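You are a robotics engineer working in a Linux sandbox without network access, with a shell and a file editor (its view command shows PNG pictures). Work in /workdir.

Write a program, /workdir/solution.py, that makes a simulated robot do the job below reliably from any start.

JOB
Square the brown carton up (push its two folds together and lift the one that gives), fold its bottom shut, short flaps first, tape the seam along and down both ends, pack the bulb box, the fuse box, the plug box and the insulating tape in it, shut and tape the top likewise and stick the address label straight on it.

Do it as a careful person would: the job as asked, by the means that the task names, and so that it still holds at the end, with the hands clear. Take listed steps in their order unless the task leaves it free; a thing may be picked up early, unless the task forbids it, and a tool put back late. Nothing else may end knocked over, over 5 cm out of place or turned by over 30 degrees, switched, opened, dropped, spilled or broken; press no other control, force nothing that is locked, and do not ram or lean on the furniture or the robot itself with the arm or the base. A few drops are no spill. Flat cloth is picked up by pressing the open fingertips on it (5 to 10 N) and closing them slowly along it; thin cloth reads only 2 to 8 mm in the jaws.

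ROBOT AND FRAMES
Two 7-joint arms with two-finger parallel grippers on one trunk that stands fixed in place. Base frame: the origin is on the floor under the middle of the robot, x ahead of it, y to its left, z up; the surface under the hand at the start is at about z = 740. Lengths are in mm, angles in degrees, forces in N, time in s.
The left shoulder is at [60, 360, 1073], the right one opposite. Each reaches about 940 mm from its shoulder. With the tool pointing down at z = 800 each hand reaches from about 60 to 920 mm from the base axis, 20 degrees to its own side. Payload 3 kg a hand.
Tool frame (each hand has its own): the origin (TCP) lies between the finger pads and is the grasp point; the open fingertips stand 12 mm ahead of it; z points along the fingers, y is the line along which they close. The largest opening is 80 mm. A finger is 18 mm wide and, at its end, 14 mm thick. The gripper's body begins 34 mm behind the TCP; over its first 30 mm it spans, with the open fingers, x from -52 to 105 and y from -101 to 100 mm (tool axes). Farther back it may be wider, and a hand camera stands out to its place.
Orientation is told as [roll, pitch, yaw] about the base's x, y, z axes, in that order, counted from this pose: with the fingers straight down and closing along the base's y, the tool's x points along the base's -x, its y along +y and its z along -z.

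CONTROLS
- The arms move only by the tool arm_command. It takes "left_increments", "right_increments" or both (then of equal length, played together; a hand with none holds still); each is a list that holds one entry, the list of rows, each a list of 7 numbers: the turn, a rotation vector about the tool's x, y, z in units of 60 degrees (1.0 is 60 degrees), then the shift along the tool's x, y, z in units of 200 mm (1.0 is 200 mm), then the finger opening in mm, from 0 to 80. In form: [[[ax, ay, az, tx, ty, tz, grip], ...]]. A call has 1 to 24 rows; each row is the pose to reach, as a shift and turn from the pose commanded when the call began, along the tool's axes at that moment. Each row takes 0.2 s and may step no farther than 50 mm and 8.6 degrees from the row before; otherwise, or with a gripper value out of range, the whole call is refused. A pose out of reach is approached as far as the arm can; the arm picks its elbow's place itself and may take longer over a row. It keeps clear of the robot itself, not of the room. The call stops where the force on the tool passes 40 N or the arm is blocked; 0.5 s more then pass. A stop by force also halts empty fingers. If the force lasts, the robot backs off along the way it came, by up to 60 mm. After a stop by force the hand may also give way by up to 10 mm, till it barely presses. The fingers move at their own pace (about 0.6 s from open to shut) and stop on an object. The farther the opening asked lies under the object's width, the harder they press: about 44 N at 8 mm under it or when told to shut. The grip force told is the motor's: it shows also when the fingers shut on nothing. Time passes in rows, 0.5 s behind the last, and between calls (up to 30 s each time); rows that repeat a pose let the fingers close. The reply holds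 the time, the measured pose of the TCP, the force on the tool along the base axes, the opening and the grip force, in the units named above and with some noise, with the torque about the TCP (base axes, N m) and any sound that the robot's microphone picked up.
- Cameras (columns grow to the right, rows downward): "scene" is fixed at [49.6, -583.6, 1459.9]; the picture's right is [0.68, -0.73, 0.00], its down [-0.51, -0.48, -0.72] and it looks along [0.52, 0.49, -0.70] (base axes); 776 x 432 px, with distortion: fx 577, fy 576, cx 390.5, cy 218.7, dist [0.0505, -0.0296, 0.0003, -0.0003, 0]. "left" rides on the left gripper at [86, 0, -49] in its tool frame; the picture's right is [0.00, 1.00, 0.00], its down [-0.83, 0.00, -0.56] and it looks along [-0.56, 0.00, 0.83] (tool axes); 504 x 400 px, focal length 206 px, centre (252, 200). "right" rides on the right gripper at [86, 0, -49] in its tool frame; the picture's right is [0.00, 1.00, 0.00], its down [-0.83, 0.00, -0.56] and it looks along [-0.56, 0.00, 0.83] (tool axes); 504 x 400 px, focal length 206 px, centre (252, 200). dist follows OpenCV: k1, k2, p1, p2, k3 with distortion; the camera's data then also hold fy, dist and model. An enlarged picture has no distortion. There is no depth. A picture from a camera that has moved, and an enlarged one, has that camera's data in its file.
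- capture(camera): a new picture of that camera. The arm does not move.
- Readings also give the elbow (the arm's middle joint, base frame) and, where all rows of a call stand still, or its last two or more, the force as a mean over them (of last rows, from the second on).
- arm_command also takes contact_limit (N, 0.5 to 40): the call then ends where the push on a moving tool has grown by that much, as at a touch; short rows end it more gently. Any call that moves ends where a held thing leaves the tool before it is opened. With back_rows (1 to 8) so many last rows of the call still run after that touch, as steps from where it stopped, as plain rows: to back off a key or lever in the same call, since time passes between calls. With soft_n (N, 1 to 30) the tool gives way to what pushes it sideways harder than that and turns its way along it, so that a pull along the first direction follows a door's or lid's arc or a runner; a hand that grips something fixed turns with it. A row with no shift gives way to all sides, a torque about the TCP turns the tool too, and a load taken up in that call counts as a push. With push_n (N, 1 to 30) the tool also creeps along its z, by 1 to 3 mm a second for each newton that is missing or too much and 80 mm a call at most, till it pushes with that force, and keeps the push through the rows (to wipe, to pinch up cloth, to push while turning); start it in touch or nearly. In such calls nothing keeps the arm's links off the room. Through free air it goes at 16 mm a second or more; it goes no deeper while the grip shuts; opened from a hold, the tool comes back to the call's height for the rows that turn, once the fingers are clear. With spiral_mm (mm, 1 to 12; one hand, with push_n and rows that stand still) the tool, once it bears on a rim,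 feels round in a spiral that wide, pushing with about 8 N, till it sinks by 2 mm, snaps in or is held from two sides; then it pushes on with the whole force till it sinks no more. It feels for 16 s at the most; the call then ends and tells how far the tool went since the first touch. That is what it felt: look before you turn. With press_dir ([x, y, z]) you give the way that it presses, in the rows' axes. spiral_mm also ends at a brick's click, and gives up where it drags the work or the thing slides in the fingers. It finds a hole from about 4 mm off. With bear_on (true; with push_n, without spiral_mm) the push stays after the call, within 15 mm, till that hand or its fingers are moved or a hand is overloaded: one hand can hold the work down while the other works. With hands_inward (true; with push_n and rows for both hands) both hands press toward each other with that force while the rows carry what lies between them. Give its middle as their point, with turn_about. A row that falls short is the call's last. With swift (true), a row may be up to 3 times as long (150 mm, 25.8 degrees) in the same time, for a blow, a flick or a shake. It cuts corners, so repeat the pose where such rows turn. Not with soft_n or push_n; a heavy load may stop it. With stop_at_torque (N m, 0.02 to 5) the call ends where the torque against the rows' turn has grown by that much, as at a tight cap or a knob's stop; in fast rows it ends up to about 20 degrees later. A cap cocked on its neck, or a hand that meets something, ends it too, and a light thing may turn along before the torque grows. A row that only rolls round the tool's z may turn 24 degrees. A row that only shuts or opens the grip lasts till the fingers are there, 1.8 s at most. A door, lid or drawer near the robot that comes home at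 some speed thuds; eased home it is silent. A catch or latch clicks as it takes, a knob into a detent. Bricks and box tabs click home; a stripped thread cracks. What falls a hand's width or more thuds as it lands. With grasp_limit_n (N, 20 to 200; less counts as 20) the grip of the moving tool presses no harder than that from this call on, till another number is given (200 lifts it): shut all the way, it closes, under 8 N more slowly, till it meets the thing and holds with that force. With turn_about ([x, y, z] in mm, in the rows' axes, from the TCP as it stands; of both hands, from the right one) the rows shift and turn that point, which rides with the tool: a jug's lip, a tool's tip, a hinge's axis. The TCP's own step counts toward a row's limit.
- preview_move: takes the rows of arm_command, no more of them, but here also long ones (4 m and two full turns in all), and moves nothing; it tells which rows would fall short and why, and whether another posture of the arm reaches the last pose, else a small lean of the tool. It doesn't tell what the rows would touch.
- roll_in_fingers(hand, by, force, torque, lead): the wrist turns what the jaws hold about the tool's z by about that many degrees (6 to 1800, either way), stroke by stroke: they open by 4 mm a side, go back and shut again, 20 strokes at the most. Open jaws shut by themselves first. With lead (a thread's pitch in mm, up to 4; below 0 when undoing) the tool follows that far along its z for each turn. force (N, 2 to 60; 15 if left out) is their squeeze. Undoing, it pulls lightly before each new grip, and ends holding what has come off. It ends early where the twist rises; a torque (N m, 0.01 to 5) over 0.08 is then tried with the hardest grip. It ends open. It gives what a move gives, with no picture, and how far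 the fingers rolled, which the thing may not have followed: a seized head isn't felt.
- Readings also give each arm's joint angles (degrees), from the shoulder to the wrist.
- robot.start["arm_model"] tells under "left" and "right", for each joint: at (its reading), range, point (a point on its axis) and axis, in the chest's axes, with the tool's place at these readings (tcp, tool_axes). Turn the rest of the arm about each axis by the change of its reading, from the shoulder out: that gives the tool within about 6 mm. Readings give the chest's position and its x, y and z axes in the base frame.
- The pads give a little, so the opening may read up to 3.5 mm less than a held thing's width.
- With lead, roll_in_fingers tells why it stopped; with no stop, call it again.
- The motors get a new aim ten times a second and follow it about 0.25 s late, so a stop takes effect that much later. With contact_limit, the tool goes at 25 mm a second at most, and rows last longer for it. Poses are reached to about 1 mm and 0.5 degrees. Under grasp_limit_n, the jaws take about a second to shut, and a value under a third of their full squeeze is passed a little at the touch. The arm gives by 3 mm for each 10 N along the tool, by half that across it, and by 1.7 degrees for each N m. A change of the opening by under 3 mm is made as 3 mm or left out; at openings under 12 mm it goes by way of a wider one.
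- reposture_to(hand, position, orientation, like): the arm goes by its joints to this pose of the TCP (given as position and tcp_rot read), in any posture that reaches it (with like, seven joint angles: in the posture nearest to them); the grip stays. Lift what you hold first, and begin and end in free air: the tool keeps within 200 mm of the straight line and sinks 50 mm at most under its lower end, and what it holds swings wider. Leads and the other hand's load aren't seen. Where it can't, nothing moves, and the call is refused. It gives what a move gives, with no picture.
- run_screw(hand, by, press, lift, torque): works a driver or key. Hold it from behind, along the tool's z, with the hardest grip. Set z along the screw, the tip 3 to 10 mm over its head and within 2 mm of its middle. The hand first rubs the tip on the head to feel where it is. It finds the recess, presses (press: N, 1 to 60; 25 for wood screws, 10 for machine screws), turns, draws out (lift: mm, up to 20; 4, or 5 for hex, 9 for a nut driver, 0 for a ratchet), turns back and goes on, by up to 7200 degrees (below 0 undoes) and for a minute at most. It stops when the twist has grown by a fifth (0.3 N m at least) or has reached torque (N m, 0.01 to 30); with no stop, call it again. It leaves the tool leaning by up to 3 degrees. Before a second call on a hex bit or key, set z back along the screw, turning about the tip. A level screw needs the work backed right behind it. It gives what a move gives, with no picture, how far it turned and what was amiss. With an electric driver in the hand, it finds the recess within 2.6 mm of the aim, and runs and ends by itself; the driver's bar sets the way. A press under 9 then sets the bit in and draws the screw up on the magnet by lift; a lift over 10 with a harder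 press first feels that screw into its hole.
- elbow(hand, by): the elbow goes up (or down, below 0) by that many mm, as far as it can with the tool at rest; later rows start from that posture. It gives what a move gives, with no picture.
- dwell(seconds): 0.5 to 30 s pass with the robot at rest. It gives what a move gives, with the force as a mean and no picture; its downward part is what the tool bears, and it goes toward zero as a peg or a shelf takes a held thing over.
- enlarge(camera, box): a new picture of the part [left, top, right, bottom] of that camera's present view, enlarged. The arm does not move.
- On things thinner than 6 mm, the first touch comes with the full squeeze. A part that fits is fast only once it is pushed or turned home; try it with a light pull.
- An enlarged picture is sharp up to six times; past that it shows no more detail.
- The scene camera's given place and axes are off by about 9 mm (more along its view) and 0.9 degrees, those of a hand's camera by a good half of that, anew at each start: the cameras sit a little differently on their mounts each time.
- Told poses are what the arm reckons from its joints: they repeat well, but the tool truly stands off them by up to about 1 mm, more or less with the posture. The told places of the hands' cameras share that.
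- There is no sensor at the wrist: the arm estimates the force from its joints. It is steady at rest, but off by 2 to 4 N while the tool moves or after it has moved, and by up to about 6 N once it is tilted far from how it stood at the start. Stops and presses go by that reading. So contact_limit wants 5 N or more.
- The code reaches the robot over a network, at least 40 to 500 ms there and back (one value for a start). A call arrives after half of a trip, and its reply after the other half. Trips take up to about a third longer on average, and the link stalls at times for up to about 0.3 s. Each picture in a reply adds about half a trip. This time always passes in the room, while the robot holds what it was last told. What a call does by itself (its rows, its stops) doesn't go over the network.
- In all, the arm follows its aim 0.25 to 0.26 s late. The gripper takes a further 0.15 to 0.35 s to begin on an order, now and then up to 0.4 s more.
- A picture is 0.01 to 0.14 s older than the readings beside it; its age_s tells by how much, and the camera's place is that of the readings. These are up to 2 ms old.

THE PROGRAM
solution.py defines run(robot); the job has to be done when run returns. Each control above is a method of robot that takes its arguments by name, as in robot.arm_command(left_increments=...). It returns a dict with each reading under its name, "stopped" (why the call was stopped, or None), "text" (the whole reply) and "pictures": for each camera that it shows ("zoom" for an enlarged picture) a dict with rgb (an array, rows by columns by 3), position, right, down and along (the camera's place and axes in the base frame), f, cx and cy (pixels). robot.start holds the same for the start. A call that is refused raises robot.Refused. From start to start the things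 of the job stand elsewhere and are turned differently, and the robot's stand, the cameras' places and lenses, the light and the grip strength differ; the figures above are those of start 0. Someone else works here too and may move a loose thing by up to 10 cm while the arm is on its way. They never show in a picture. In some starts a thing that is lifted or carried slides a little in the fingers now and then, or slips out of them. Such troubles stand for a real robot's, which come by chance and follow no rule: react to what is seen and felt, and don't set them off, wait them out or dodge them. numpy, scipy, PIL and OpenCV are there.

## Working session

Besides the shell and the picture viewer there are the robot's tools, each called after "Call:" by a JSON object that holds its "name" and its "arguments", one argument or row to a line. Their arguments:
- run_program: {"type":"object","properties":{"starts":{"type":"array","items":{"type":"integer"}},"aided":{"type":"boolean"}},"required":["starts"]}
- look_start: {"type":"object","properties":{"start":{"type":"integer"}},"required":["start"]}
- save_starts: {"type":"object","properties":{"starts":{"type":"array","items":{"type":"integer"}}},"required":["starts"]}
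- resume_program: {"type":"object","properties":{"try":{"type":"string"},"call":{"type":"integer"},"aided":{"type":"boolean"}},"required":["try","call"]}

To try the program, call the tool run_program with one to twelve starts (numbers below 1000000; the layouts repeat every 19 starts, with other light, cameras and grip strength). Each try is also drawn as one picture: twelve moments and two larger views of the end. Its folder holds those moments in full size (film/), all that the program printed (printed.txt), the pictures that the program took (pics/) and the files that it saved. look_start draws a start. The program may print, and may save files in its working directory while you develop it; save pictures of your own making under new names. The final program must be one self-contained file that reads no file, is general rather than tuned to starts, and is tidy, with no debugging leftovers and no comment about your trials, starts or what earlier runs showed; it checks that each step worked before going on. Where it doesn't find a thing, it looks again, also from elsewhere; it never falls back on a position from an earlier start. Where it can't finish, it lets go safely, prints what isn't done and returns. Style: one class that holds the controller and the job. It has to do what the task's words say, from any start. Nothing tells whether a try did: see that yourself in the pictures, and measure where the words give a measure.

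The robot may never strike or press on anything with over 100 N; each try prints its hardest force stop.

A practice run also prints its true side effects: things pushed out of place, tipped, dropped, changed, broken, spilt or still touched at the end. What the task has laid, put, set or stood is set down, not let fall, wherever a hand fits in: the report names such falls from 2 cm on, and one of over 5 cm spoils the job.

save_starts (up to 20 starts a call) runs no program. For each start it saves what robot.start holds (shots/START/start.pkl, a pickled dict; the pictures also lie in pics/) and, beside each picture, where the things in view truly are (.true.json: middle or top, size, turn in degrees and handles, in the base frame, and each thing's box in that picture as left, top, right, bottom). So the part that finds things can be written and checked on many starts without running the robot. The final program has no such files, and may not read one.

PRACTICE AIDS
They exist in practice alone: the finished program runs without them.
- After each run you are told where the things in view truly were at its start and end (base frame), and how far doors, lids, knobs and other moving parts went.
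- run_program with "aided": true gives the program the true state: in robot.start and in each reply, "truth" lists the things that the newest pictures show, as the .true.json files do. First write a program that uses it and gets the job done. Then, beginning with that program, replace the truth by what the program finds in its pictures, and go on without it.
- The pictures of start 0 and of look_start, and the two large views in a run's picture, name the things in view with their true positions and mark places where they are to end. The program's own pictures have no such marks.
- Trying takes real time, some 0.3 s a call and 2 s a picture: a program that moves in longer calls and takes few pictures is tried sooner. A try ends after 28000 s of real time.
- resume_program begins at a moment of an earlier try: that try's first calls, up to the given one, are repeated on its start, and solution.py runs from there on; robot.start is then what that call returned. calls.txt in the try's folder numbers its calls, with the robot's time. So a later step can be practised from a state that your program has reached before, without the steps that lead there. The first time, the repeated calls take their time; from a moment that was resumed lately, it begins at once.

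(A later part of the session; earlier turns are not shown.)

```bash
cd /workdir && cat src/c_vision.py
```

```text
    # ------------------------------------------------------------------ seeing

    @staticmethod
    def view_from(hand, picture, opening):
        """A picture with what the search needs: smoothed pixels, chroma and the hand's own fingers."""
        rgb = cv2.GaussianBlur(picture['rgb'].astype(np.float32), (0, 0), 0.8)
        logs = np.log(cv2.GaussianBlur(rgb, (0, 0), 0.8) + 4)
        eye = vec(*picture['position'])
        axes = np.column_stack([picture['right'], picture['down'], picture['along']])
        tool = axes @ CAMERA_AXES.T
        fingers = [solid((0, k * (opening / 2 + 14), -14), (13, 18, 29)) for k in (-1, 1)]
        fingers.append(solid((0, 0, -60), (26, 110, 30)))
        return {'hand': hand, 'rgb': rgb, 'chroma': logs[..., [0, 2]] - logs[..., [1]], 'likeness': {},
                'position': eye, 'axes': axes, 'f': picture['f'], 'centre': vec(picture['cx'], picture['cy']) - 0.5,
                'fingers': moved(fingers, eye - tool @ CAMERA_AT, tool)}

    def camera(self, view, mounts=None):
        """The camera's place and axes, corrected for how it sits on its mount."""
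        mount = (mounts or self.mounts)[view['hand']]
        return (view['position'] + view['axes'] @ mount[:3],
                view['axes'] @ Rotation.from_rotvec(np.radians(mount[3:])).as_matrix())

    def project(self, view, points, mounts=None):
        eye, axes = self.camera(view, mounts)
        local = (points - eye) @ axes
        depth = local[..., 2:]
        return view['centre'] + view['f'] * local[..., :2] / np.where(depth > 20, depth, 1e-3)

    @staticmethod
    def sample(image, pixels, outside=0.0):
        flat = np.clip(pixels, -1e4, 1e4).reshape(-1, pixels.shape[-2], 2).astype(np.float32)
        parts = [cv2.remap(image, flat[i:i + 30000], None, cv2.INTER_LINEAR, borderValue=(outside,) * 3)
                 for i in range(0, len(flat), 30000)]
        return np.concatenate(parts).reshape(pixels.shape[:-1] + image.shape[2:])

    def likeness(self, view, colour):
        """How much each pixel looks like the colour, from 0 to 1; nan where the fingers hide it."""
        if colour not in view['likeness']:
            red, blue, red_spread, blue_spread = COLOURS[colour]
            off = ((view['chroma'] - (red, blue)) / (red_spread, blue_spread)) ** 2
            like = np.exp(-0.25 * off.sum(-1) ** 2 / 2).astype(np.float32)
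            if colour == 'white':
                level = view['rgb'].mean(-1)
                like *= np.clip(level / np.percentile(level, 97) * 3 - 1, 0, 1)
            for finger in view['fingers'][:2]:
                hull = cv2.convexHull(np.clip(self.project(view, corners_of([finger])), -1e4, 1e4).astype(np.int32))
                cv2.fillConvexPoly(like, hull, float('nan'))
            view['likeness'][colour] = like
        return view['likeness'][colour]

    def colour_score(self, views, spots, places):
        """For each place, how well the spots (colour, weight, points of a shape) match the views."""
        places = np.asarray(places, float)
        c, s = cos(places[:, 2:]), sin(places[:, 2:])
        score = np.zeros(len(places))
        for colour, weight, points in spots:
            x, y, z = points.T
            world = np.stack([places[:, :1] + c * x - s * y, places[:, 1:2] + s * x + c * y, TABLE + z + 0 * c], -1)
            seen = np.concatenate([self.sample(self.likeness(view, colour), self.project(view, world), np.nan)
                                   for view in views], 1)
            score += weight * np.nansum(seen, 1) / (np.isfinite(seen).sum(1) + 0.15 * len(points))
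        return score

    @staticmethod
    def spots_of(shape):
        """Points on a shape that show its colours and, for a plain shape, points around it that must not."""
        rng, spots = np.random.default_rng(0), []
        colours = sorted({s[3] for s in shape if s[3]})
        for colour in colours:
            parts = [s for s in shape if s[3] == colour]
            points = []
            for centre, axes, half, _, sides in parts:
                local = rng.uniform(-1, 1, (max(60 // len(parts), 10), 3))
                if half.min() > 5:
                    local[:, :2] *= 0.85 / np.linalg.norm(local[:, :2], np.inf if sides == 4 else 2, 1, True)
                    local[:, 2] = 1
                else:
                    local = np.sign(local) * np.abs(local) ** 0.4 * (0.93 if sides == 4 else 0.65)
                points.append(centre + local * half @ axes.T)
            spots.append((colour, 1 / len(colours), np.vstack(points)))
        if len(shape) < 5:
            centre, axes, half, colour, sides = shape[0]
            ring = np.array([heading(turn) for turn in range(0, 360, 12)])
            ring /= np.linalg.norm(ring, np.inf if sides == 4 else 2, 1, True)
            order = [1, 2, 0] if half.argmin() == 0 else [0, 1, 2]
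            spots.append((colour, -0.6, centre + ring * (half[order] + 14) @ axes[:, order].T))
        return spots

    def search(self, views, shape, middle, reach, turn, step, others=(), count=3):
        """The few best places of a shape by its colours, within reach and turn of a place."""
        spots = self.spots_of(shape)
        radius = max(np.linalg.norm(points[:, :2], axis=1).max() for _, _, points in spots)
        steps = vec(step, step, min(np.degrees(step / radius), 30))

        def grid(centre, spans, pitch):
            lines = [c + p * np.arange(-(span // p), span // p + 1) for c, span, p in zip(centre, spans, pitch)]
            return np.array(list(itertools.product(*lines)))

        places = grid(middle, (*np.broadcast_to(reach, 2), turn), steps)
        places = places[gaps(np.column_stack([places[:, :2], np.full(len(places), TABLE + 25)]), others) > 8]
        few = [(colour, weight, points[::6]) for colour, weight, points in spots]
        rough = np.concatenate([self.colour_score(views, few, places[i:i + 20000]) for i in range(0, len(places), 20000)])
        places = places[rough.argsort()[-4000:]]
        scores = self.colour_score(views, spots, places)
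        found = []
        for _ in range(count):
            best = places[scores.argmax()]
            near = grid(best, steps * (1, 1, turn > 0), steps / 3.01)
            fine = self.colour_score(views, spots, near)
            found.append((fine.max(), near[fine.argmax()]))
            scores[(np.abs(places - best) < 2.5 * steps).all(1)] = -1
        return [(score, place) for score, place in found if score > 0.6 * max(s for s, _ in found)]

    def outline(self, view, solids, others, mounts=None):
        """Points on the visible outlines of the coloured solids: owner, own coordinates, image normal."""
        eye, camera_axes = self.camera(view, mounts)
        owners, spots, tangents = [], [], []
        for index, (centre, axes, half, colour, sides) in enumerate(solids):
            if colour is None:
                continue
            seen_from = (eye - centre) @ axes / half
            corners, normals = prism(sides)
            front = normals @ seen_from[:2] > 1
            edges = [((*corners[i], -1), (*corners[i], 1)) for i in range(sides) if front[i] != front[i - 1]]
            edges += [((*corners[i], z), (*corners[(i + 1) % sides], z))
                      for z in (-1, 1) for i in range(sides) if front[i] != (z * seen_from[2] > 1)]
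            scale = view['f'] / max(np.linalg.norm(eye - centre), 100)
            for start, end in np.array(edges).reshape(-1, 2, 3):
                tangent = axes @ ((end - start) * half)
                length = np.linalg.norm(tangent)
                number = min(int(length * scale / 6 + 0.7), 40) if length > 5 else 0
                for share in (np.arange(number) + 0.5) / max(number, 1):
                    owners.append(index)
                    spots.append(start + share * (end - start))
                    tangents.append(tangent)
        owners, spots = np.array(owners, int), np.array(spots).reshape(-1, 3)
        points = self.on_solids(solids, owners, spots)
        outward = np.cross(points - eye, np.array(tangents).reshape(-1, 3))
        inward = np.array([solids[i][0] for i in owners]).reshape(-1, 3) - points
        outward *= -np.sign((outward * inward).sum(1, keepdims=True)) / np.linalg.norm(outward, axis=1, keepdims=True)
        distance = np.linalg.norm(points - eye, axis=1, keepdims=True)
        beside = points + outward * np.maximum(distance * 2.5 / view['f'], 2.5)
        free = ray_depths(eye, beside, solids).min(1) > 1 + 8 / distance[:, 0]
        free &= ray_depths(eye, points, list(others) + view['fingers']).min(1) > 1
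        free &= (ray_depths(eye, points, solids) > 1 - 2 / distance).all(1)
        pixels = self.project(view, points, mounts)
        free &= ((pixels > 4) & (pixels < vec(*view['rgb'].shape[1::-1]) - 5)).all(1)
        normals = (outward @ camera_axes)[free, :2]
        return owners[free], spots[free], normals / np.linalg.norm(normals, axis=1, keepdims=True)

    @staticmethod
    def on_solids(solids, owners, spots):
        centres, axes, halves = stacked(solids)
        return centres[owners] + np.einsum('nij,nj->ni', axes[owners], spots * halves[owners])

    def edge_peaks(self, view, pixels, normals, colours, reach):
        """Offsets along the normals, and strengths, of the picture's edges near outline points."""
        offsets = np.arange(-reach - 2, reach + 3.0)
        line = pixels[:, None] + normals[:, None] * offsets[:, None]
        across = (normals @ ((0, 1), (-1, 0)))[:, None]
        profile = sum(self.sample(view['rgb'], line + k * across, np.nan) for k in (-2, 0, 2)) / 3
        slope = np.nan_to_num(np.linalg.norm(profile[:, 2:] - profile[:, :-2], axis=-1))
        before, here, after = slope[:, :-2], slope[:, 1:-1], slope[:, 2:]
        peak = (here > before) & (here >= after)
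        where = offsets[2:-2] + 0.5 * (before - after) / np.where(peak, before - 2 * here + after, -1) * peak
        contrast = (here / (np.nan_to_num(profile[:, 2:-2].mean(-1)) + 25)) ** 2
        inside = np.zeros(here.shape)
        for colour in set(colours):
            mine = colours == colour
            inside[mine] = self.sample(self.likeness(view, colour), line[mine, 2:-2] - 4 * normals[mine, None])
        return where, peak * contrast / (contrast + 0.012) * (0.3 + 0.7 * np.nan_to_num(inside))

    def fit(self, views, build, start, spread, others=(), reaches=(12, 6, 3)):
        """Adjusts the parameters of build(parameters) -> (solids, mounts) until its outlines lie on edges.
        Returns them, and for each solid how many outline points are visible and how many lie on an edge."""
        start, spread = np.array(start, float), np.array(spread, float)
        now = start.copy()
        for reach in reaches:
            solids, mounts = build(now)
            nudged = [build(now + 0.05 * step) for step in np.eye(len(now))]
            rows = []
            for view in views:
                owners, spots, normals = self.outline(view, solids, others, mounts)
                if len(owners):
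                    pixels = self.project(view, self.on_solids(solids, owners, spots), mounts)
                    shifts = [self.project(view, self.on_solids(s, owners, spots), m) - pixels for s, m in nudged]
                    colours = np.array([solids[i][3] for i in owners])
                    rows.append((owners, np.einsum('kni,ni->nk', np.array(shifts) / 0.05, normals),
                                 *self.edge_peaks(view, pixels, normals, colours, reach)))
            if not rows:
                return now, np.zeros(len(solids)), np.zeros(len(solids))
            owners, slopes, where, strength = (np.concatenate(part) for part in zip(*rows))
            change = np.zeros(len(now))
            for width in np.geomspace(reach / 2, reach / 4, 8):
                miss = where - (slopes @ change)[:, None]
                pull = strength * np.exp(-0.5 * (miss / width) ** 2)
                pull /= pull.sum(1, keepdims=True) + 0.15
                weight = 0.25 / width ** 2
                normal = weight * slopes.T @ (slopes * pull.sum(1, keepdims=True)) + np.diag(spread ** -2)
                change = np.linalg.solve(normal, weight * slopes.T @ (pull * where).sum(1)
                                         + (start - now) / spread ** 2)
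            now += change
        on_edge = (np.minimum(strength / 0.25, 1) * (np.abs(where - (slopes @ change)[:, None]) < 1.5)).max(1)
        return now, np.bincount(owners, minlength=len(solids)), np.bincount(owners, on_edge, len(solids))

    def locate(self, views, shape, middle, reach, turn, step, others=()):
        """How well the views show a rigid shape, and its place: None if they don't show it."""
        best = (0.0, None)
        for _, place in self.search(views, shape, middle, reach, turn, step, others, 5):
            place, seen, good = self.fit(views, lambda p: (placed(shape, p), None), place,
                                         (step, step, 15 if turn else 1e-3), others)
            colour = self.colour_score(views, self.spots_of(shape), [place])[0]
            support = good.sum() / (seen.sum() + 5)
            if colour > 0.2 and support > 0.3 and colour * support > best[0]:
                best = (colour * support, place)
        return best
```

```bash
cd /workdir && cat src/c2_find.py
```

```text
    # ------------------------------------------------------------------ finding things

    @staticmethod
    def camera_pose(target, distance, azimuth, elevation, roll=0):
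        along = heading(azimuth) * cos(elevation) - UP * sin(elevation)
        axes = axes_from(along, np.cross(along, heading(azimuth + 90))) @ yawed(roll) @ CAMERA_AXES.T
        return touching(vec(*target) - distance * along, axes, CAMERA_AT, 80)

    def face(self, target, distances, azimuths, elevations, hands=HANDS, **still):
        """Brings a camera to bear on a point, in the easiest of the ways given.  Gives its hand."""
        options = []
        for hand, distance, elevation, roll in itertools.product(hands, distances, elevations, (0, 90, -90, 180)):
            legs = [{hand: [self.camera_pose(target * UP, distance, 0, elevation, roll)]}]
            places = [(*target[:2], azimuth) for azimuth in azimuths]
            options += [(cost + 0.005 * abs(roll), hand, at_place(legs, place))
                        for cost, place in zip(self.rate(legs, places, but=())[0], places)]
        options = [(cost + self.cost_of([dict(legs[0], **still)]), hand, legs)
                   for cost, hand, legs in sorted(options, key=lambda option: option[0])[:8]]
        _, hand, legs = min(options, key=lambda option: option[0])
        self.perform([dict(legs[0], **still)])
        return hand

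    def look(self, hand, solids=None, margin=45):
        """A view from where the hand is: all of it, or enlarged to the solids and a margin round them."""
        if solids is None:
            return self.view_from(hand, self.robot.capture(camera=hand)['pictures'][hand], self.opening(hand))
        position, axes = self.pose(hand)
        lens = self.lens[hand]
        centre = vec(lens['cx'], lens['cy'])
        local = (corners_of(solids) - position - axes @ CAMERA_AT) @ axes @ CAMERA_AXES
        around = np.vstack([local + (margin, margin, 0), local - (margin, margin, 0)])
        pixels = np.clip(centre + lens['f'] * around[:, :2] / np.maximum(around[:, 2:], 30), 0, 2 * centre)
        half = centre * np.clip((np.ptp(pixels, axis=0) / (2 * centre)).max(), 0.2, 0.99)
        middle = np.clip((pixels.min(0) + pixels.max(0)) / 2, half + 0.5, 2 * centre - half - 0.5)
        reply = self.robot.enlarge(camera=hand, box=[*(middle - half).tolist(), *(middle + half).tolist()])
        return self.view_from(hand, reply['pictures']['zoom'], self.opening(hand))

    def shape_of(self, name):
        if name == 'carton':
            return carton_shape(self.stance, self.skew, self.flaps)
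        if name in GOODS:
            return goods_shape(name, self.sizes[name])
        return {'tape gun': gun_shape, 'label': label_shape, 'leaflet': leaflet_shape}[name]()

    def note(self, name, place):
        """Records where a thing is, and what the arms have to keep clear of there."""
        shape = self.shape_of(name)
        if name == 'carton':
            shape = [bounds(shape)]
        elif name == 'leaflet':
            shape += [solid((260, 610, 160), (300, 400, 160)), solid((290, -610, 45), (300, 400, 45)),
                      solid((330, 0, 400), (100, 1000, 400))]
        self.places[name] = vec(*place)
        self.things[name] = placed(shape, place)

    def survey(self):
        """Looks the desk over with both hands, finds the things and how the cameras sit on their mounts."""
        self.things = {'unknown': [solid((600, 0, 820), (400, 900, 80)), solid((950, 0, 900), (280, 900, 150))]}
        if not self.places:
            self.play([{hand: [(self.aim[hand][0] + vec(-100, 0, 70), FINGERS_DOWN, 80)] for hand in HANDS}])
        tour = [('right', (480, -270, 740), 470, 0, 85), ('right', (520, -520, 760), 420, 10, 85),
                ('right', (650, -270, 780), 460, 55, 56), ('right', (700, -270, 800), 470, 0, 50),
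                ('right', (650, -270, 780), 460, -55, 56), ('left', (450, 20, 740), 470, 0, 85),
                ('left', (620, -50, 780), 460, 35, 56), ('left', (700, -120, 800), 470, -30, 50),
                ('left', (580, -130, 780), 460, -90, 56)]
        spare = [('left', (520, 220, 740), 470, 0, 80), ('right', (560, -100, 740), 470, 30, 75),
                 ('right', (420, -450, 740), 470, -20, 80)]
        views = []
        for stops in (tour, spare):
            for hand, target, *way in stops:
                self.perform([{hand: [self.camera_pose(target, *way)]}])
                views += [self.look(hand), self.look(hand, [solid(target, ORIGIN)], 0.48 * way[0])]
            missing = self.find_things(views)
            if not missing:
                break
        else:
            raise RuntimeError('cannot find the ' + ' or the '.join(missing))
        del self.things['unknown']
        for hand, name in (('right', 'tape gun'), ('left', 'bulb box')):
            target = (self.places[name] + self.places['carton']) / 2 * (1, 1, 0) + TABLE * UP
            self.perform([{hand: [self.camera_pose(target, 240, 0, 75)]}])
            views.append(self.look(hand))
        self.calibrate(views, list(self.places))
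        self.desk = self.desk_edge(views[0])
        return True

    def find_things(self, views):
        """Finds the things roughly, sets the cameras right by them, and finds them again.  Gives what is missing."""
        areas = {'leaflet': ((780, -200, 0), (250, 300), 25, 25), 'tape gun': ((500, -350, 0), (280, 400), 180, 12),
                 'carton': ((500, -150, -90), (280, 400), 90, 25), 'label': ((600, 50, 0), (300, 400), 90, 16)}
        areas.update({name: ((520, 50, 0), (320, 430), 0 if 'tape' in name else 90, 13) for name in GOODS})
        wide = views[::2]
        steep = [view for view in wide if view['axes'][2, 2] < -0.95]
        known = []
        for name, area in areas.items():
            found = self.search(wide if name == 'leaflet' else steep, self.shape_of(name), *area, known, 8)
            self.note(name, max(found, key=lambda hit: hit[0])[1])
            known += placed(self.shape_of(name), self.places[name]) * (name != 'carton')
        self.calibrate(views, ['carton', 'tape gun', 'label', 'bulb box', 'fuse box', 'insulating tape'])
        missing = []
        for name, (_, _, turn, step) in areas.items():
            others = [part for other in areas if other != name
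                      for part in placed(self.shape_of(other), self.places[other])]
            reach = {'leaflet': (50, 200), 'tape gun': 200}.get(name, 2 * step)
            _, place = self.locate(views, self.shape_of(name), self.places[name], reach,
                                   15 if name in ('leaflet', 'carton', 'label') else turn, step, others)
            if place is None:
                missing.append(name)
            else:
                self.note(name, place)
        if 'carton' not in missing:
            self.note('carton', self.short_wall_left(steep, self.places['carton']))
        return missing

    def calibrate(self, views, names):
        """Fits the cameras' mounts and the places of the named things to the views, all together."""
        shapes = [self.shape_of(name) for name in names]

        def build(values):
            solids = [part for shape, place in zip(shapes, values[12:].reshape(-1, 3)) for part in placed(shape, place)]
            return solids, {'left': values[:6], 'right': values[6:12]}

        start = np.concatenate([self.mounts[hand] for hand in HANDS] + [self.places[name] for name in names])
        values = self.fit(views, build, start, [4, 4, 7, 0.4, 0.4, 0.4] * 2 + [15, 15, 8] * len(names),
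                          reaches=(16, 12, 8, 5, 3, 3))[0]
        self.mounts = build(values)[1]
        for name, place in zip(names, values[12:].reshape(-1, 3)):
            self.note(name, place)

    def short_wall_left(self, views, place):
        """The flat carton's place, turned so that its dark slits lie where the shape has them."""
        def darkness(yaw):
            lines = [solid((x, y, 10), ORIGIN) for x in np.arange(-47, -26.0) for y in (-110, -90, -70, 70, 90, 110)]
            points = next(stacked(placed(lines, (*place[:2], yaw))))
            levels = np.array([self.sample(view['rgb'], self.project(view, points)[None])[0].sum(1) for view in views])
            levels = levels.reshape(len(views), -1, 6)
            return np.mean(1 - (levels.min(1) + 1) / (np.median(levels, 1) + 1))

        return vec(*place[:2], wrap(max((place[2], place[2] + 180), key=darkness)))

    def desk_edge(self, view):
        """How far ahead of the robot the desk begins."""
        xs = np.arange(180, 600.0, 3)
        ys = np.linspace(self.places['tape gun'][1], self.places['label'][1], 40)
        points = np.array([[(x, y, TABLE) for x in xs] for y in ys])
        wood = np.nan_to_num(self.sample(self.likeness(view, 'wood'), self.project(view, points))) > 0.3
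        runs = cv2.erode(wood.astype(np.uint8), np.ones((1, 5), np.uint8), anchor=(0, 0))
        return np.percentile(xs[runs.argmax(1)][runs.any(1)], 35)

    def find_near(self, hand, name):
        """Looks for a loose thing from where the hand is.  Gives how far it lies from where it was noted."""
        shape, before = self.shape_of(name), self.places[name]
        turn = {'insulating tape': 0, 'plug box': 90}.get(name, 20)
        view = self.look(hand, placed(shape, before), 30)
        _, place = self.locate([view], shape, before, 14, turn, 7, self.obstacles(name))
        if place is None:
            return np.inf
        self.note(name, place)
        return np.linalg.norm((place - before) * (1, 1, 0.7))

    def find_again(self, name):
        """Looks from above, and then from round about, for a loose thing that is not where it was.  A box may
        have come to lie on another side."""
        before = self.places[name]
        self.things.pop(name, None)
        sizes = {GOODS[name][0] if name in GOODS else None}
        if name.endswith('box'):
            sizes = {size for size in itertools.permutations(GOODS[name][0]) if size[0] >= size[1]}
        views = []
        for azimuth, elevation, reach in ((0, 85, 130), (-55, 65, 250), (55, 65, 400)):
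            hand = self.face(vec(*before[:2], TABLE), (380, 440), azimuth + vec(-20, 0, 20), (elevation,))
            views += [self.look(hand), self.look(hand, [solid((*before[:2], TABLE), ORIGIN)], 170)]
            if name in GOODS and self.find_inside(views, name):
                return
            others = self.obstacles('carton') + placed(self.shape_of('carton'), self.places['carton'])
            hits = [(*self.locate(views, goods_shape(name, size) if size else self.shape_of(name), before, reach,
                                  0 if name == 'insulating tape' else 180, 12 if size else 20, others), size)
                    for size in sizes]
            _, place, self.sizes[name] = max(hits, key=lambda hit: hit[0])
            if place is not None:
                return self.note(name, place)
        raise RuntimeError('cannot find the ' + name)

    def find_inside(self, views, name):
        """Whether the views show one of the goods in the open carton.  If so, it counts as packed."""
        x, y, z = np.mgrid[-104:105:4, -70:71:4, :1]
        opening = np.column_stack([x.ravel(), y.ravel(), z.ravel() + self.top()]) @ yawed(self.places['carton'][2]).T
        opening += self.places['carton'] * (1, 1, 0)
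        area = max(16 * (self.sample(self.likeness(view, GOODS[name][1]), self.project(view, opening)[None]) > 0.5).sum()
                   for view in views)
        if area > 150:
            self.packed[name] = None
        return area > 150

    def see_carton(self, *outcomes):
        """Looks at the carton from both sides and measures it.  The outcomes say what may have changed."""
        before = dict(stance=self.stance, place=self.places['carton'], skew=self.skew, flaps=self.flaps)
        guesses = [dict(before, **outcome) for outcome in outcomes or ({},)]
        self.things['carton'] = boxes = [placed([bounds(carton_shape(g['stance'], g['skew'], g['flaps']))], g['place'])[0]
                                         for g in guesses]
        target = boxes[0][0] + 10 * UP
        distance, elevation = (440, 62) if guesses[0]['skew'] > 60 else (400, 55)
        legs = [{'left': [self.camera_pose(target * UP, distance, -62, elevation)],
                 'right': [self.camera_pose(target * UP, distance, 58, elevation)]}]
        places = [(*target[:2], turn) for turn in (0, -15, 15, -30, 30)]
        costs = self.rate(legs, places, but=())[0] + (0, 1, 1, 2, 2)
        for index in costs.argsort()[:3]:
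            self.perform(at_place(legs, places[index]))
            fits = []
            for reach, turn, shown in ((30, 10, 1), (140, 45, len(guesses))):
                views = [self.look(hand, boxes[:shown], reach + 10) for hand in HANDS]
                fits += [self.measure_carton(views, reach, turn, **guess) for guess in guesses[:shown]]
                quality, state = max(fits, key=lambda fit: fit[0])
                if quality > (0.65 if reach < 100 else 0.52):
                    return self.note_carton(**state)
        raise RuntimeError('cannot find the carton')

    def note_carton(self, stance, place, skew, flaps):
        self.stance, self.skew, self.flaps = stance, skew, vec(*flaps)
        self.note('carton', place)

    def measure_carton(self, views, reach, turn, stance, place, skew, flaps):
        """Fits the carton's place, its skew and its upper flaps to the views.  Gives how well, and these."""
        def build(values):
            return placed(carton_shape(stance, values[3], values[4:]), values[:3]), None

        flat = skew > 80
        spread = (15, 15, 8, 0.01 if flat else 4, *[0.01 if flat else 10] * 4)
        fits = [self.fit(views, build, [*found, skew, *flaps], spread, self.obstacles('carton'), (14, 9, 5, 3))
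                for _, found in self.search(views, carton_shape(stance, skew, flaps), place, reach, turn, 12)]
        return max(((good.sum() / (seen.sum() + 20), dict(stance=stance, place=v[:3], skew=v[3], flaps=v[4:]))
                    for v, seen, good in fits), key=lambda fit: fit[0], default=(0, None))
```

```bash
cd /workdir && sed -n 1,420p src/d_job.py
```

```text
    # ------------------------------------------------------------------ where to work

    def frame_of(self, across):
        """The carton's place, with the yaw of the way ahead: along its length, or across it."""
        x, y, yaw = self.places['carton']
        return vec(x, y, wrap(yaw + 90 * across, 180))

    def station(self, outline, depth, works, arriving=None, gap=(25, 4), turns=(-10, 0, 10, 20, 30)):
        """The best place for the carton.  There its outline is clear of other things, it has so much depth of
        desk on the robot's side, and the arms can do the works: legs laid out round the origin, or functions
        that rate places.  The function arriving rates the way to one place."""
        here = self.places['carton']
        xs = np.arange(self.desk + depth - 10, self.places['leaflet'][0] - 80, 15)
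        ys = self.places['leaflet'][1] + np.arange(-240, 241, 24)
        places = np.array([*itertools.product(xs, ys, turns), self.frame_of(True), self.frame_of(False)])
        points = np.array([outline @ yawed(place[2]).T for place in places]) + places[:, None] * (1, 1, 0)
        costs = (penalty(gaps(points + (TABLE + 12) * UP, self.obstacles('carton')).min(1), *gap)
                 + penalty(places[:, 0] - self.desk - depth, 15, -15) + NO_GO * (np.abs(places[:, 2]) > 55)
                 + 0.01 * np.linalg.norm(places[:, :2] - here[:2], axis=1) + 0.02 * np.abs(places[:, 2]))
        for work in works:
            fit = costs < min(NO_GO, costs.min() + 40)
            costs[~fit] += NO_GO
            if fit.any():
                costs[fit] += work(places[fit]) if callable(work) else self.rate(work, places[fit])[0]
        least, best = NO_GO, None
        for index in costs.argsort()[:60]:
            if costs[index] > least - 4:
                break
            cost = costs[index] + (arriving(places[index]) if arriving else 0)
            if cost < least:
                least, best = cost, places[index]
        if best is None:
            raise RuntimeError('no room on the desk')
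        return best

    def work(self, legs, **outcome):
        """Runs legs on the carton and measures what came of it.  If they are cut short, the hands go back."""
        self.stage(legs)
        try:
            self.play(legs)
        except RuntimeError as trouble:
            print(f'Backing off: {trouble}')
            self.retrace()
            self.see_carton({}, outcome)
        else:
            self.see_carton(outcome, {})

    def cost_of(self, legs, but=('carton',)):
        return self.rate(legs, [ORIGIN], 40, but=but)[0][0]

    @staticmethod
    def circle(radius):
        return np.array([radius * heading(turn) for turn in range(0, 360, 15)] + [ORIGIN])

    @staticmethod
    def rectangle(ahead, aside):
        shares = np.linspace(-1, 1, 11)
        return np.array([(ahead * a, aside * b, 0) for a in shares for b in shares])

    # ------------------------------------------------------------------ squaring

    @staticmethod
    def fold_pose(hand, opened, lift, lean, force, slide):
        """The fingers' sides on one fold of the lying carton.  Its walls are opened by an angle, its long
        lower wall is lifted by another, and the corner that it stands on has slid so far to the right."""
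        corner = vec(0, -35 - slide, TABLE + 3.2)
        folds = {'left': corner + 2 * HALF_LENGTH * vec(0, cos(lift), sin(lift)),
                 'right': corner + 2 * HALF_WIDTH * vec(0, -cos(opened - lift), sin(opened - lift))}
        axes = leaning(hand, lean[hand == 'right']) @ yawed(90 * SIDE[hand])
        squeeze = SIDE[hand] * unit(folds['right'] - folds['left']) * force / 2.75
        spot = vec(-8.7 - 3.3 * min(1, 1.3 * sin(min(opened, 90))), 0, 9.5 if hand == 'left' else 5)
        return touching(folds[hand] + squeeze, axes, spot, 40)

    def squaring(self):
        """Push the two folds together and lift the one that gives, past square, for the card springs back."""
        def over(hand, height):
            return shifted(self.fold_pose(hand, 2, 0, (0, 0), -14, 0), height * UP)

        def away(hand, aside, height):
            return shifted(self.fold_pose(hand, 90, 11, (38, 0), -4, 145), vec(0, SIDE[hand] * aside, height))

        def arc(rows, step, wait=0):
            return both(self.fold_pose, rows, step=step, turn=4, wait=wait)

        return [both(over, [(140,), (16,)], step=25), both(over, [(0,)], step=4, hold=1),
                both(self.fold_pose, [(2, 0, (0, 0), 31, 0)], step=3),
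                arc([(4, 0, (0, 0), 31, 0), (7, 0, (0, 0), 28, 0), (10, 0, (0, 0), 22, 0), (15, 1, (0, 0), 14, 0),
                     (20, 2, (0, 0), 8, 0)], 4),
                arc([(30, 5, (3, 0), 5, 10), (50, 12, (10, 0), 2, 40), (70, 22, (18, 0), 2, 70),
                     (90, 32, (26, 0), 1, 100), (110, 38, (35, 0), 1, 120), (120, 40, (40, 0), 1, 130),
                     (133, 47, (47, 7), 1, 130)], 8, 20),
                arc([(120, 40, (40, 0), 1, 130), (100, 28, (40, 0), 0, 140), (90, 20, (38, 0), 0, 145)], 8),
                arc([(90, 11, (38, 0), 0, 145)], 5),
                both(away, [(0, 0), (16, 3)], step=4), both(away, [(30, 60), (45, 170)], step=20)]

    def dragging(self, start, end):
        """Slide the flat carton under the fingertips of both hands."""
        across = heading(90 - (start[2] + end[2]) / 2)
        flat = placed(self.shape_of('carton'), (0, 0, -90))

        def press(hand, place, height, apart, nearer):
            spot = np.clip(SIDE[hand] * apart * across + nearer * np.cross(UP, across), (-100, -160, 0), (100, 160, 0))
            spot += TABLE * UP
            top = 50 - 50 * ray_depths(spot + 50 * UP, spot + vec(20, 0, 0) * [[-1], [0], [1]], flat).min()
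            return touching(place * (1, 1, 0) + yawed(place[2]) @ spot + (top + height) * UP,
                            yawed(-90 * SIDE[hand]) @ FINGERS_DOWN @ about(LEFT, 4), vec(0, 0, 12.5), 12)

        def legs(*spread):
            return [both(press, [(start, 130, *spread), (start, 15, *spread)]),
                    both(press, [(start, -3.5, *spread)], step=4, hold=1),
                    both(press, [(place, -3.5, *spread) for place in np.linspace(start, end, 7)], step=12),
                    both(press, [(end, 15, *spread)], step=6), both(press, [(end, 130, *spread)])]

        return min((legs(apart, nearer) for apart in (140, 115) for nearer in (0, 55)), key=self.cost_of)

    def room_to_slide(self, starts, ends):
        """The flat carton's least gap from other things and from the desk's edge, on straight ways."""
        places = np.linspace(*np.broadcast_arrays(starts, ends), 10)
        x, y, _ = self.rectangle(126, 187).T
        c, s = cos(places[..., 2:]), sin(places[..., 2:])
        points = np.stack([places[..., :1] + c * x - s * y, places[..., 1:2] + s * x + c * y, TABLE + 6 + 0 * c * x], -1)
        return np.minimum(gaps(points, self.obstacles('carton')).min(-1), places[..., 0] - self.desk - 50).min(0)

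    def next_slide(self, here, goal):
        """Where to slide the flat carton first on a free way to the goal; None if there is no such way."""
        needed = min(self.room_to_slide(here, here) - 2, 6)
        if self.room_to_slide(here, goal) < needed:
            vias = (here + goal) / 2 + np.random.default_rng(3).normal(size=(400, 3)) * (45, 60, 25)
            vias = vias[self.room_to_slide(here, vias) > needed]
            rooms = self.room_to_slide(vias, goal)
            if not (rooms > needed).any():
                return None
            goal = vias[(np.minimum(rooms, 20) - 0.02 * np.abs(vias - goal).sum(1) - NO_GO * (rooms < needed)).argmax()]
        return here + (goal - here) / np.ceil(abs(goal[2] - here[2]) / 50 + 1e-6)

    def square_up(self):
        works = [self.squaring(), at_place(self.standing_up(ORIGIN, ORIGIN)[:2], (0, -70, 0))]
        for _ in range(8):
            here = vec(*self.places['carton'][:2], wrap(self.places['carton'][2] + 90))

            def sliding(place):
                if np.abs(place - here).max() < 1:
                    return 0
                end = self.next_slide(here, place)
                return NO_GO if end is None else 8 + 5 * (np.abs(end - place).max() > 1)

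            goal = self.station(self.rectangle(126, 187), 85, works, sliding, (8, -8))
            if np.abs(goal - here).max() < 1:
                break
            end = self.next_slide(here, goal)
            self.work(self.dragging(here, end), place=end - (0, 0, 90))
        else:
            raise RuntimeError('the flat carton does not slide')
        self.work(at_place(self.squaring(), here), place=here - 70 * heading(here[2] + 90) - (0, 0, 90), skew=0)
        if 12 < abs(self.skew) < 80:
            raise RuntimeError('the carton did not stay square')
        return abs(self.skew) < 12

    # ------------------------------------------------------------------ turning the carton

    @staticmethod
    def pad_pose(hand, place, level, half, lean, tilt, offset):
        """The edge of the outer finger's pad on a side wall; the offset from the middle tilts with the hand."""
        turn = yawed(place[2]) @ about(LEFT, tilt)
        point = vec(place[0], place[1], level) + turn @ (offset + SIDE[hand] * half * LEFT)
        return touching(point, turn @ leaning(hand, lean), vec(0, SIDE[hand] * 40, 12), 80)

    def standing_up(self, start, end):
        """Take the lying carton by its end walls and stand it on its far flaps."""
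        low, high = MIDDLE_LEVEL['lying'], MIDDLE_LEVEL['inverted']
        grip = HALF_LENGTH - 0.5

        def pads(hand, place, level, half, tilt):
            return self.pad_pose(hand, place, level, half, 40, tilt, about(LEFT, 15) @ UP * 47)

        swing = [(start + share * (end - start), TABLE + (low - TABLE) * cos(90 * share)
                  + (high - TABLE) * sin(90 * share) + (22 if share < 1 else 10), grip, 90 * share - 15)
                 for share in np.linspace(0, 1, 10)]
        return [both(pads, [(start, low + 100, 130, -15), (start, low, 130, -15)]),
                both(pads, [(start, low, grip, -15)], step=4, hold=2), both(pads, swing, step=20, turn=5),
                both(pads, [(end, high, grip, 75)], step=4, hold=1), both(pads, [(end, high, 126, 75)], step=5),
                both(pads, [(end, high + 150, 135, 75), (end, high + 170, 145, 55)])]

    def stand_up(self):
        start = self.frame_of(True)
        end = self.station(self.circle(140), 85, [self.short_folding('inverted'), self.standing_up(ORIGIN, ORIGIN)[3:]],
                           lambda place: self.cost_of(self.standing_up(start, place)))
        self.work(self.standing_up(start, end), stance='inverted', place=end - (0, 0, 90), skew=0, flaps=OPEN)
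        return self.stance == 'inverted'

    def tipping(self, start, end, second):
        """Take the carton by its long walls and tip it a quarter turn toward the robot."""
        before, after = (MIDDLE_LEVEL[stance] for stance in (('inverted', 'on end'), ('on end', 'upright'))[second])
        contact, grip, lift, rise = (((0, 0, 34), 73.5, 10, 0), ((25, 0, 95.5), 70, 15, 45))[second]

        def pads(hand, place, level, half, tilt):
            return self.pad_pose(hand, place, level, half, 55, tilt, about(LEFT, -55) @ contact)

        ahead = heading(end[2])
        swing = [(start + share * (end + 25 * second * ahead - start), TABLE + (before - TABLE) * cos(90 * share)
                  + (after - TABLE) * sin(90 * share) + lift + rise * share + 3.5 * second * share, grip, 55 - 90 * share)
                 for share in np.linspace(0, 1, 13)]
        return [both(pads, [(start, before + 90, 105, 55), (start, before, 97, 55)]),
                both(pads, [(start, before, grip, 55)], step=4, hold=2), both(pads, swing, step=20, turn=5),
                both(pads, [(end + 5 * second * ahead, after + 10 + 18 * second, grip, -35),
                            (end, after + 3.5 * second, grip, -35)], step=5, hold=1),
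                both(pads, [(end, after + 3.5 * second, 94, -35)], step=5),
                both(pads, [(end - 25 * ahead, after + 35, 115, -35), (end + 20 * ahead, after + 130 + 60 * second, 145, -5)])]

    def tip_on_end(self):
        start = self.frame_of(False)
        end = self.station(self.rectangle(150, 85), 70,
                           [self.tipping(ORIGIN, ORIGIN, 0)[3:], self.tipping(ORIGIN, ORIGIN, 1)[:3]],
                           lambda place: self.cost_of(self.tipping(start, place, 0)))
        self.work(self.tipping(start, end, 0), stance='on end', place=end + (0, 0, 180), skew=0, flaps=OPEN)
        return self.stance == 'on end'

    def tip_upright(self):
        start = self.frame_of(False)
        end = self.station(self.circle(140), 110,
                           [self.tipping(ORIGIN, ORIGIN, 1)[3:], self.spreading(), self.raising(), self.packing_costs],
                           lambda place: self.cost_of(self.tipping(start, place, 1)))
        self.work(self.tipping(start, end, 1), stance='upright', place=end, skew=0, flaps=OPEN)
        return self.stance == 'upright'

    def carrying(self, hand, side, flip, end):
        """Pinch one upright long flap and carry the carton along the desk to a place."""
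        start = self.places['carton']
        spot = vec(0, side * (HALF_WIDTH + CARD / 2 - 55 * sin(self.flaps[1 + side])),
                   MIDDLE_LEVEL[self.stance] + LONG_WALL + 55)

        def pinch(share, height, opening):
            place = start + share * (end - start)
            return (vec(place[0], place[1], height) + yawed(place[2]) @ spot,
                    yawed(place[2] + flip) @ FINGERS_DOWN, opening)

        return [{hand: [pinch(0, 80, 40), pinch(0, 0, 40)], 'step': 20}, {hand: [pinch(0, 0, 0)], 'hold': 4},
                {hand: [pinch(share, 2, 0) for share in np.linspace(0, 1, 11)] + [pinch(1, 0, 0)], 'step': 12, 'turn': 4},
                {hand: [pinch(1, 0, 40)], 'hold': 3}, {hand: [pinch(1, 80, 40)], 'step': 25}]

    def carry_to(self, frame, across):
        """Turns the carton and sets it at a station, with its length along the way ahead or across it."""
        for _ in range(4):
            x, y, yaw = self.places['carton']
            turn = wrap(frame[2] + 90 * across - yaw, 180)
            if np.linalg.norm(frame - (x, y, frame[2] + 2 * turn)) < 14:
                return
            ends = [vec(*frame[:2], yaw + change) for change in (turn, turn - 180 * np.sign(turn)) if abs(change) < 135]
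            plans = [(self.carrying(*way), way[-1]) for way in itertools.product(HANDS, (-1, 1), (0, 180), ends)]
            legs, end = min(plans, key=lambda plan: self.cost_of(plan[0]) + 0.02 * abs(plan[1][2] - yaw))
            self.work(legs, place=end)
        raise RuntimeError('the carton does not go where it is needed')

    # ------------------------------------------------------------------ flaps

    @staticmethod
    def flap_pose(hand, stance, long, angle, radius, lean, gap=0, hook=False):
        """The inner fingertip on the flap at the hand's side: on its outside, or hooked behind it."""
        k = SIDE[hand]
        hinge = vec(0, k * ((HALF_WIDTH if long else HALF_LENGTH) + CARD / 2),
                    MIDDLE_LEVEL[stance] + (LONG_WALL if long else SHORT_WALL))
        tip, outside = vec(0, -k * sin(angle), cos(angle)), vec(0, k * cos(angle), sin(angle))
        edge = 52 if angle + lean < 90 and not hook else 40
        return touching(hinge + radius * tip + outside * (CARD / 2 + gap) * (-1 if hook else 1),
                        leaning(hand, lean), vec(0, -k * edge, 12), 80)

    def short_folding(self, stance):
        """Both short flaps, pressed well past level and held there, so that they spring back to level."""
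        def tips(hand, *row):
            return self.flap_pose(hand, stance, False, *row)

        return [both(tips, [(0, 140, 30, 25), (0, 50, 30, 18)], step=25),
                both(tips, [(angle, 50, 30 - angle / 6) for angle in range(0, 91, 10)], step=8,
                     options={'contact_limit': 20}),
                both(tips, [(angle, 48 - (angle - 90) * 0.15, 15) for angle in range(100, 151, 10)], step=12, wait=15),
                both(tips, [(angle, 45, 15) for angle in range(140, 64, -15)], step=12),
                both(tips, [(50, 50, 20), (10, 150, 30)], step=25)]

    def long_folding(self, stance):
        def tips(hand, *row):
            return self.flap_pose(hand, stance, True, *row)

        return [both(tips, [(0, 150, 42, 25), (0, 52, 42, 18)]),
                both(tips, [(angle, 52 - angle / 9, 42) for angle in range(0, 91, 10)], step=8, wait=12),
                both(tips, [(75, 45, 42), (60, 48, 42), (45, 50, 42, 5), (20, 150, 42, 20)], step=15)]

    def spreading(self, most=90):
        """Bend the long flaps outward."""
        def hooks(hand, angle, radius, gap=0):
            return self.flap_pose(hand, 'upright', True, -angle, radius, 22 - min(angle, most) / 8, gap, True)

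        return [both(hooks, [(0, 150, 12), (0, 56, 12)], step=25),
                both(hooks, [(angle, 56) for angle in np.linspace(10, most, 9)], step=8, wait=12),
                both(hooks, [(most * 2 / 3, 56), (most / 3, 56, 5), (most / 6, 150)], step=15)]

    def raising(self):
        """Bring the long flaps back up.  They stay leaning out a little, or the short ones would jam on them."""
        def tips(hand, *row):
            return self.flap_pose(hand, 'upright', True, *row)

        return [both(tips, [(-35, 170, 35, 20), (-50, 100, 35, 20), (-50, 62, 35, 14)], step=20),
                both(tips, [(angle, 60, 35) for angle in (-40, -30, -20, -10, 0, 8)], step=8, hold=10),
                both(tips, [(-15, 60, 35, 5), (-18, 150, 35, 10)], step=15)]

    def spread_flaps(self):
        """Makes room for the hand."""
        self.work(at_place(self.spreading(), self.frame_of(False)), flaps=(-52, 0, -52, 0))
        return self.flaps[::2].max() < -40

    def raise_flaps(self):
        self.see_carton()
        legs = self.raising() if self.flaps[::2].max() < 0 else self.spreading(22)
        self.work(at_place(legs, self.frame_of(False)), flaps=(-6, 0, -6, 0))
        return np.all(np.abs(self.flaps[::2] + 9) < 9)

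    def fold_short(self):
        if self.stance == 'upright':
            if self.flaps[::2].max() > 2:
                self.carry_to(self.station(self.circle(140), 85, [self.spreading()]), False)
                self.raise_flaps()
            self.carry_to(self.station(self.circle(140), 85, [self.short_folding('upright')]), True)
        self.work(at_place(self.short_folding(self.stance), self.frame_of(True)),
                  flaps=(self.flaps[0], 90, self.flaps[2], 90))
        return self.flaps[1::2].min() > 82

    def taping_station(self):
        def after(places):
            self.loads['right'] = NO_LOAD
            later = self.tipping(ORIGIN, ORIGIN, 0)[:2] if self.stance == 'inverted' else self.label_laying('left', 1)
            return self.rate(self.long_folding(self.stance), places)[0] + self.rate(later, places, 30)[0]

        self.hold_gun(GUN_SEAT)
        try:
            return self.station(self.circle(140), 112, [self.taping(), after], turns=(10, 20, 30, 40, 50))
        finally:
            self.loads['right'] = NO_LOAD

    def fold_long(self):
        """Folds the long flaps at the place where the seam will be taped.  They spring half open again."""
        if self.flaps[::2].max() < 15:
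            self.carry_to(self.taping_station(), False)
        self.work(at_place(self.long_folding(self.stance), self.frame_of(False)), flaps=(51, 90, 51, 90))
        self.strokes = 0
        return self.flaps[::2].min() > 35

    # ------------------------------------------------------------------ taping

    def top(self):
        return MIDDLE_LEVEL[self.stance] + LONG_WALL + CARD / 2

    def wielding(self, pose):
        """The hand's pose that gives the held gun a pose."""
        return touching(pose[0], pose[1] @ about(LEFT, -self.seat[2]), vec(self.seat[0], 0, self.seat[1]), pose[2])

    def hold_gun(self, seat):
        self.seat = seat
        self.loads['right'] = np.column_stack([GUN_SPHERES[:, :3] @ about(LEFT, -seat[2]) + (seat[0], 0, seat[1]),
                                               GUN_SPHERES[:, 3]])

    def rolling(self, x, z, tilt, pry=0):
        """The pose that has the roller so far beyond and above the middle of the carton's top.  With pry the
        hand turns on against the grip, which then presses the roller to a wall like a spring."""
        along, aside = vec(-sin(tilt), 0, -cos(tilt)), vec(cos(tilt), 0, -sin(tilt))
        position, axes, opening = self.wielding(
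            touching(vec(x, 0, self.top() + z), axes_from(np.cross(-along, aside), aside), ROLLER, 0))
        return position, axes @ yawed(pry), opening

    def holding_down(self, x, z, azimuth):
        """One fingertip on each long flap, with the hand leaning toward an azimuth."""
        axes = yawed(azimuth) @ about(LEFT, 28) @ yawed(180) @ FINGERS_DOWN
        return touching(vec(x, 0, self.top() + z), axes, vec(9, 0, 12), 80)

    def taping_up(self, pry):
        """The roller goes up the far end and over the edge, while the left hand holds the flaps down."""
        gun, holder, wall = self.rolling, self.holding_down, ROLLER_OUT
        return [{'left': [holder(-50, 100, 126)], 'right': [gun(140, 110, -6)]},
                {'left': [holder(-50, 40, 126)]}, {'left': [holder(-50, -4, 126)], 'step': 8, 'hold': 2},
                {'right': [gun(140, 40, -6), gun(136, -44, -6)], 'step': 15},
                {'right': [gun(wall, -44, -6), gun(wall, -44, -6, pry)], 'step': 4, 'turn': 2, 'hold': 3},
                {'right': [gun(wall, -7, -6, pry)], 'step': 3, 'hold': 2},
                {'right': [gun(wall, -7, -6), gun(wall + 5, -7, -6)], 'step': 4, 'turn': 3},
                {'right': [gun(wall + 5, 24, -8), gun(96, 24, -11)], 'step': 8, 'hold': 1}]

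    def taping_along(self, level):
        """The roller goes along the seam and over the near edge.  The left hand steps over it and holds the
        carton behind it."""
        gun, holder = self.rolling, self.holding_down
        return [{'right': [gun(96, level, -11), gun(50, level, -11)], 'step': 5, 'hold': 2},
                {'left': [holder(-50, 20, 126)], 'step': 6},
                {'left': [shifted(holder(0, 60, 100), 150 * LEFT)]},
                {'right': [gun(-104, level, -11)], 'step': 7, 'hold': 2},
                {'right': [gun(-104, level + 12, -11), gun(-125, 26, -35)], 'step': 8},
                {'left': [holder(60, 50, 80)]}, {'left': [holder(60, -4, 80)], 'step': 6, 'hold': 2},
                {'right': [gun(-ROLLER_OUT - 12, 22, -72), gun(-ROLLER_OUT - 12, -7, -72)], 'step': 10, 'turn': 4},
                {'right': [gun(-ROLLER_OUT - 6, -7, -72)], 'step': 3, 'hold': 2}]

    def taping_down(self, wall, pry):
        """The roller goes down the near end, then away till the tape parts."""
        gun = self.rolling
        return [{'right': [gun(wall, -7, -72, -pry)], 'turn': 2, 'hold': 3},
                {'right': [gun(wall, -42, -72, -pry)], 'step': 3, 'hold': 2},
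                {'right': [gun(wall - 24, -40, -72, -pry), gun(wall - 48, -35, -60), gun(-210, -35, -30),
                           gun(-250, -35, 0)], 'step': 10, 'turn': 4, 'hold': 1},
                {'right': [gun(-250, 100, 0)], 'step': 25},
                {'left': [self.holding_down(60, 130, 80)], 'step': 15}]

    def taping(self, pry=13):
        return self.taping_up(pry) + self.taping_along(ROLLER_RADIUS) + self.taping_down(-ROLLER_OUT, pry)

    def over_gun(self, place, height, opening, back=0):
        return self.wielding((place * (1, 1, 0) + (TABLE + 29 + height) * UP - back * heading(place[2]),
                              yawed(place[2]) @ FINGERS_DOWN, opening))

    def take_gun(self):
        """Takes the gun by its handle, right behind the roll."""
        def over(*rows):
            return [self.over_gun(self.places['tape gun'], *row) for row in rows]

        self.seat = GUN_SEAT
        for _ in range(4):
```

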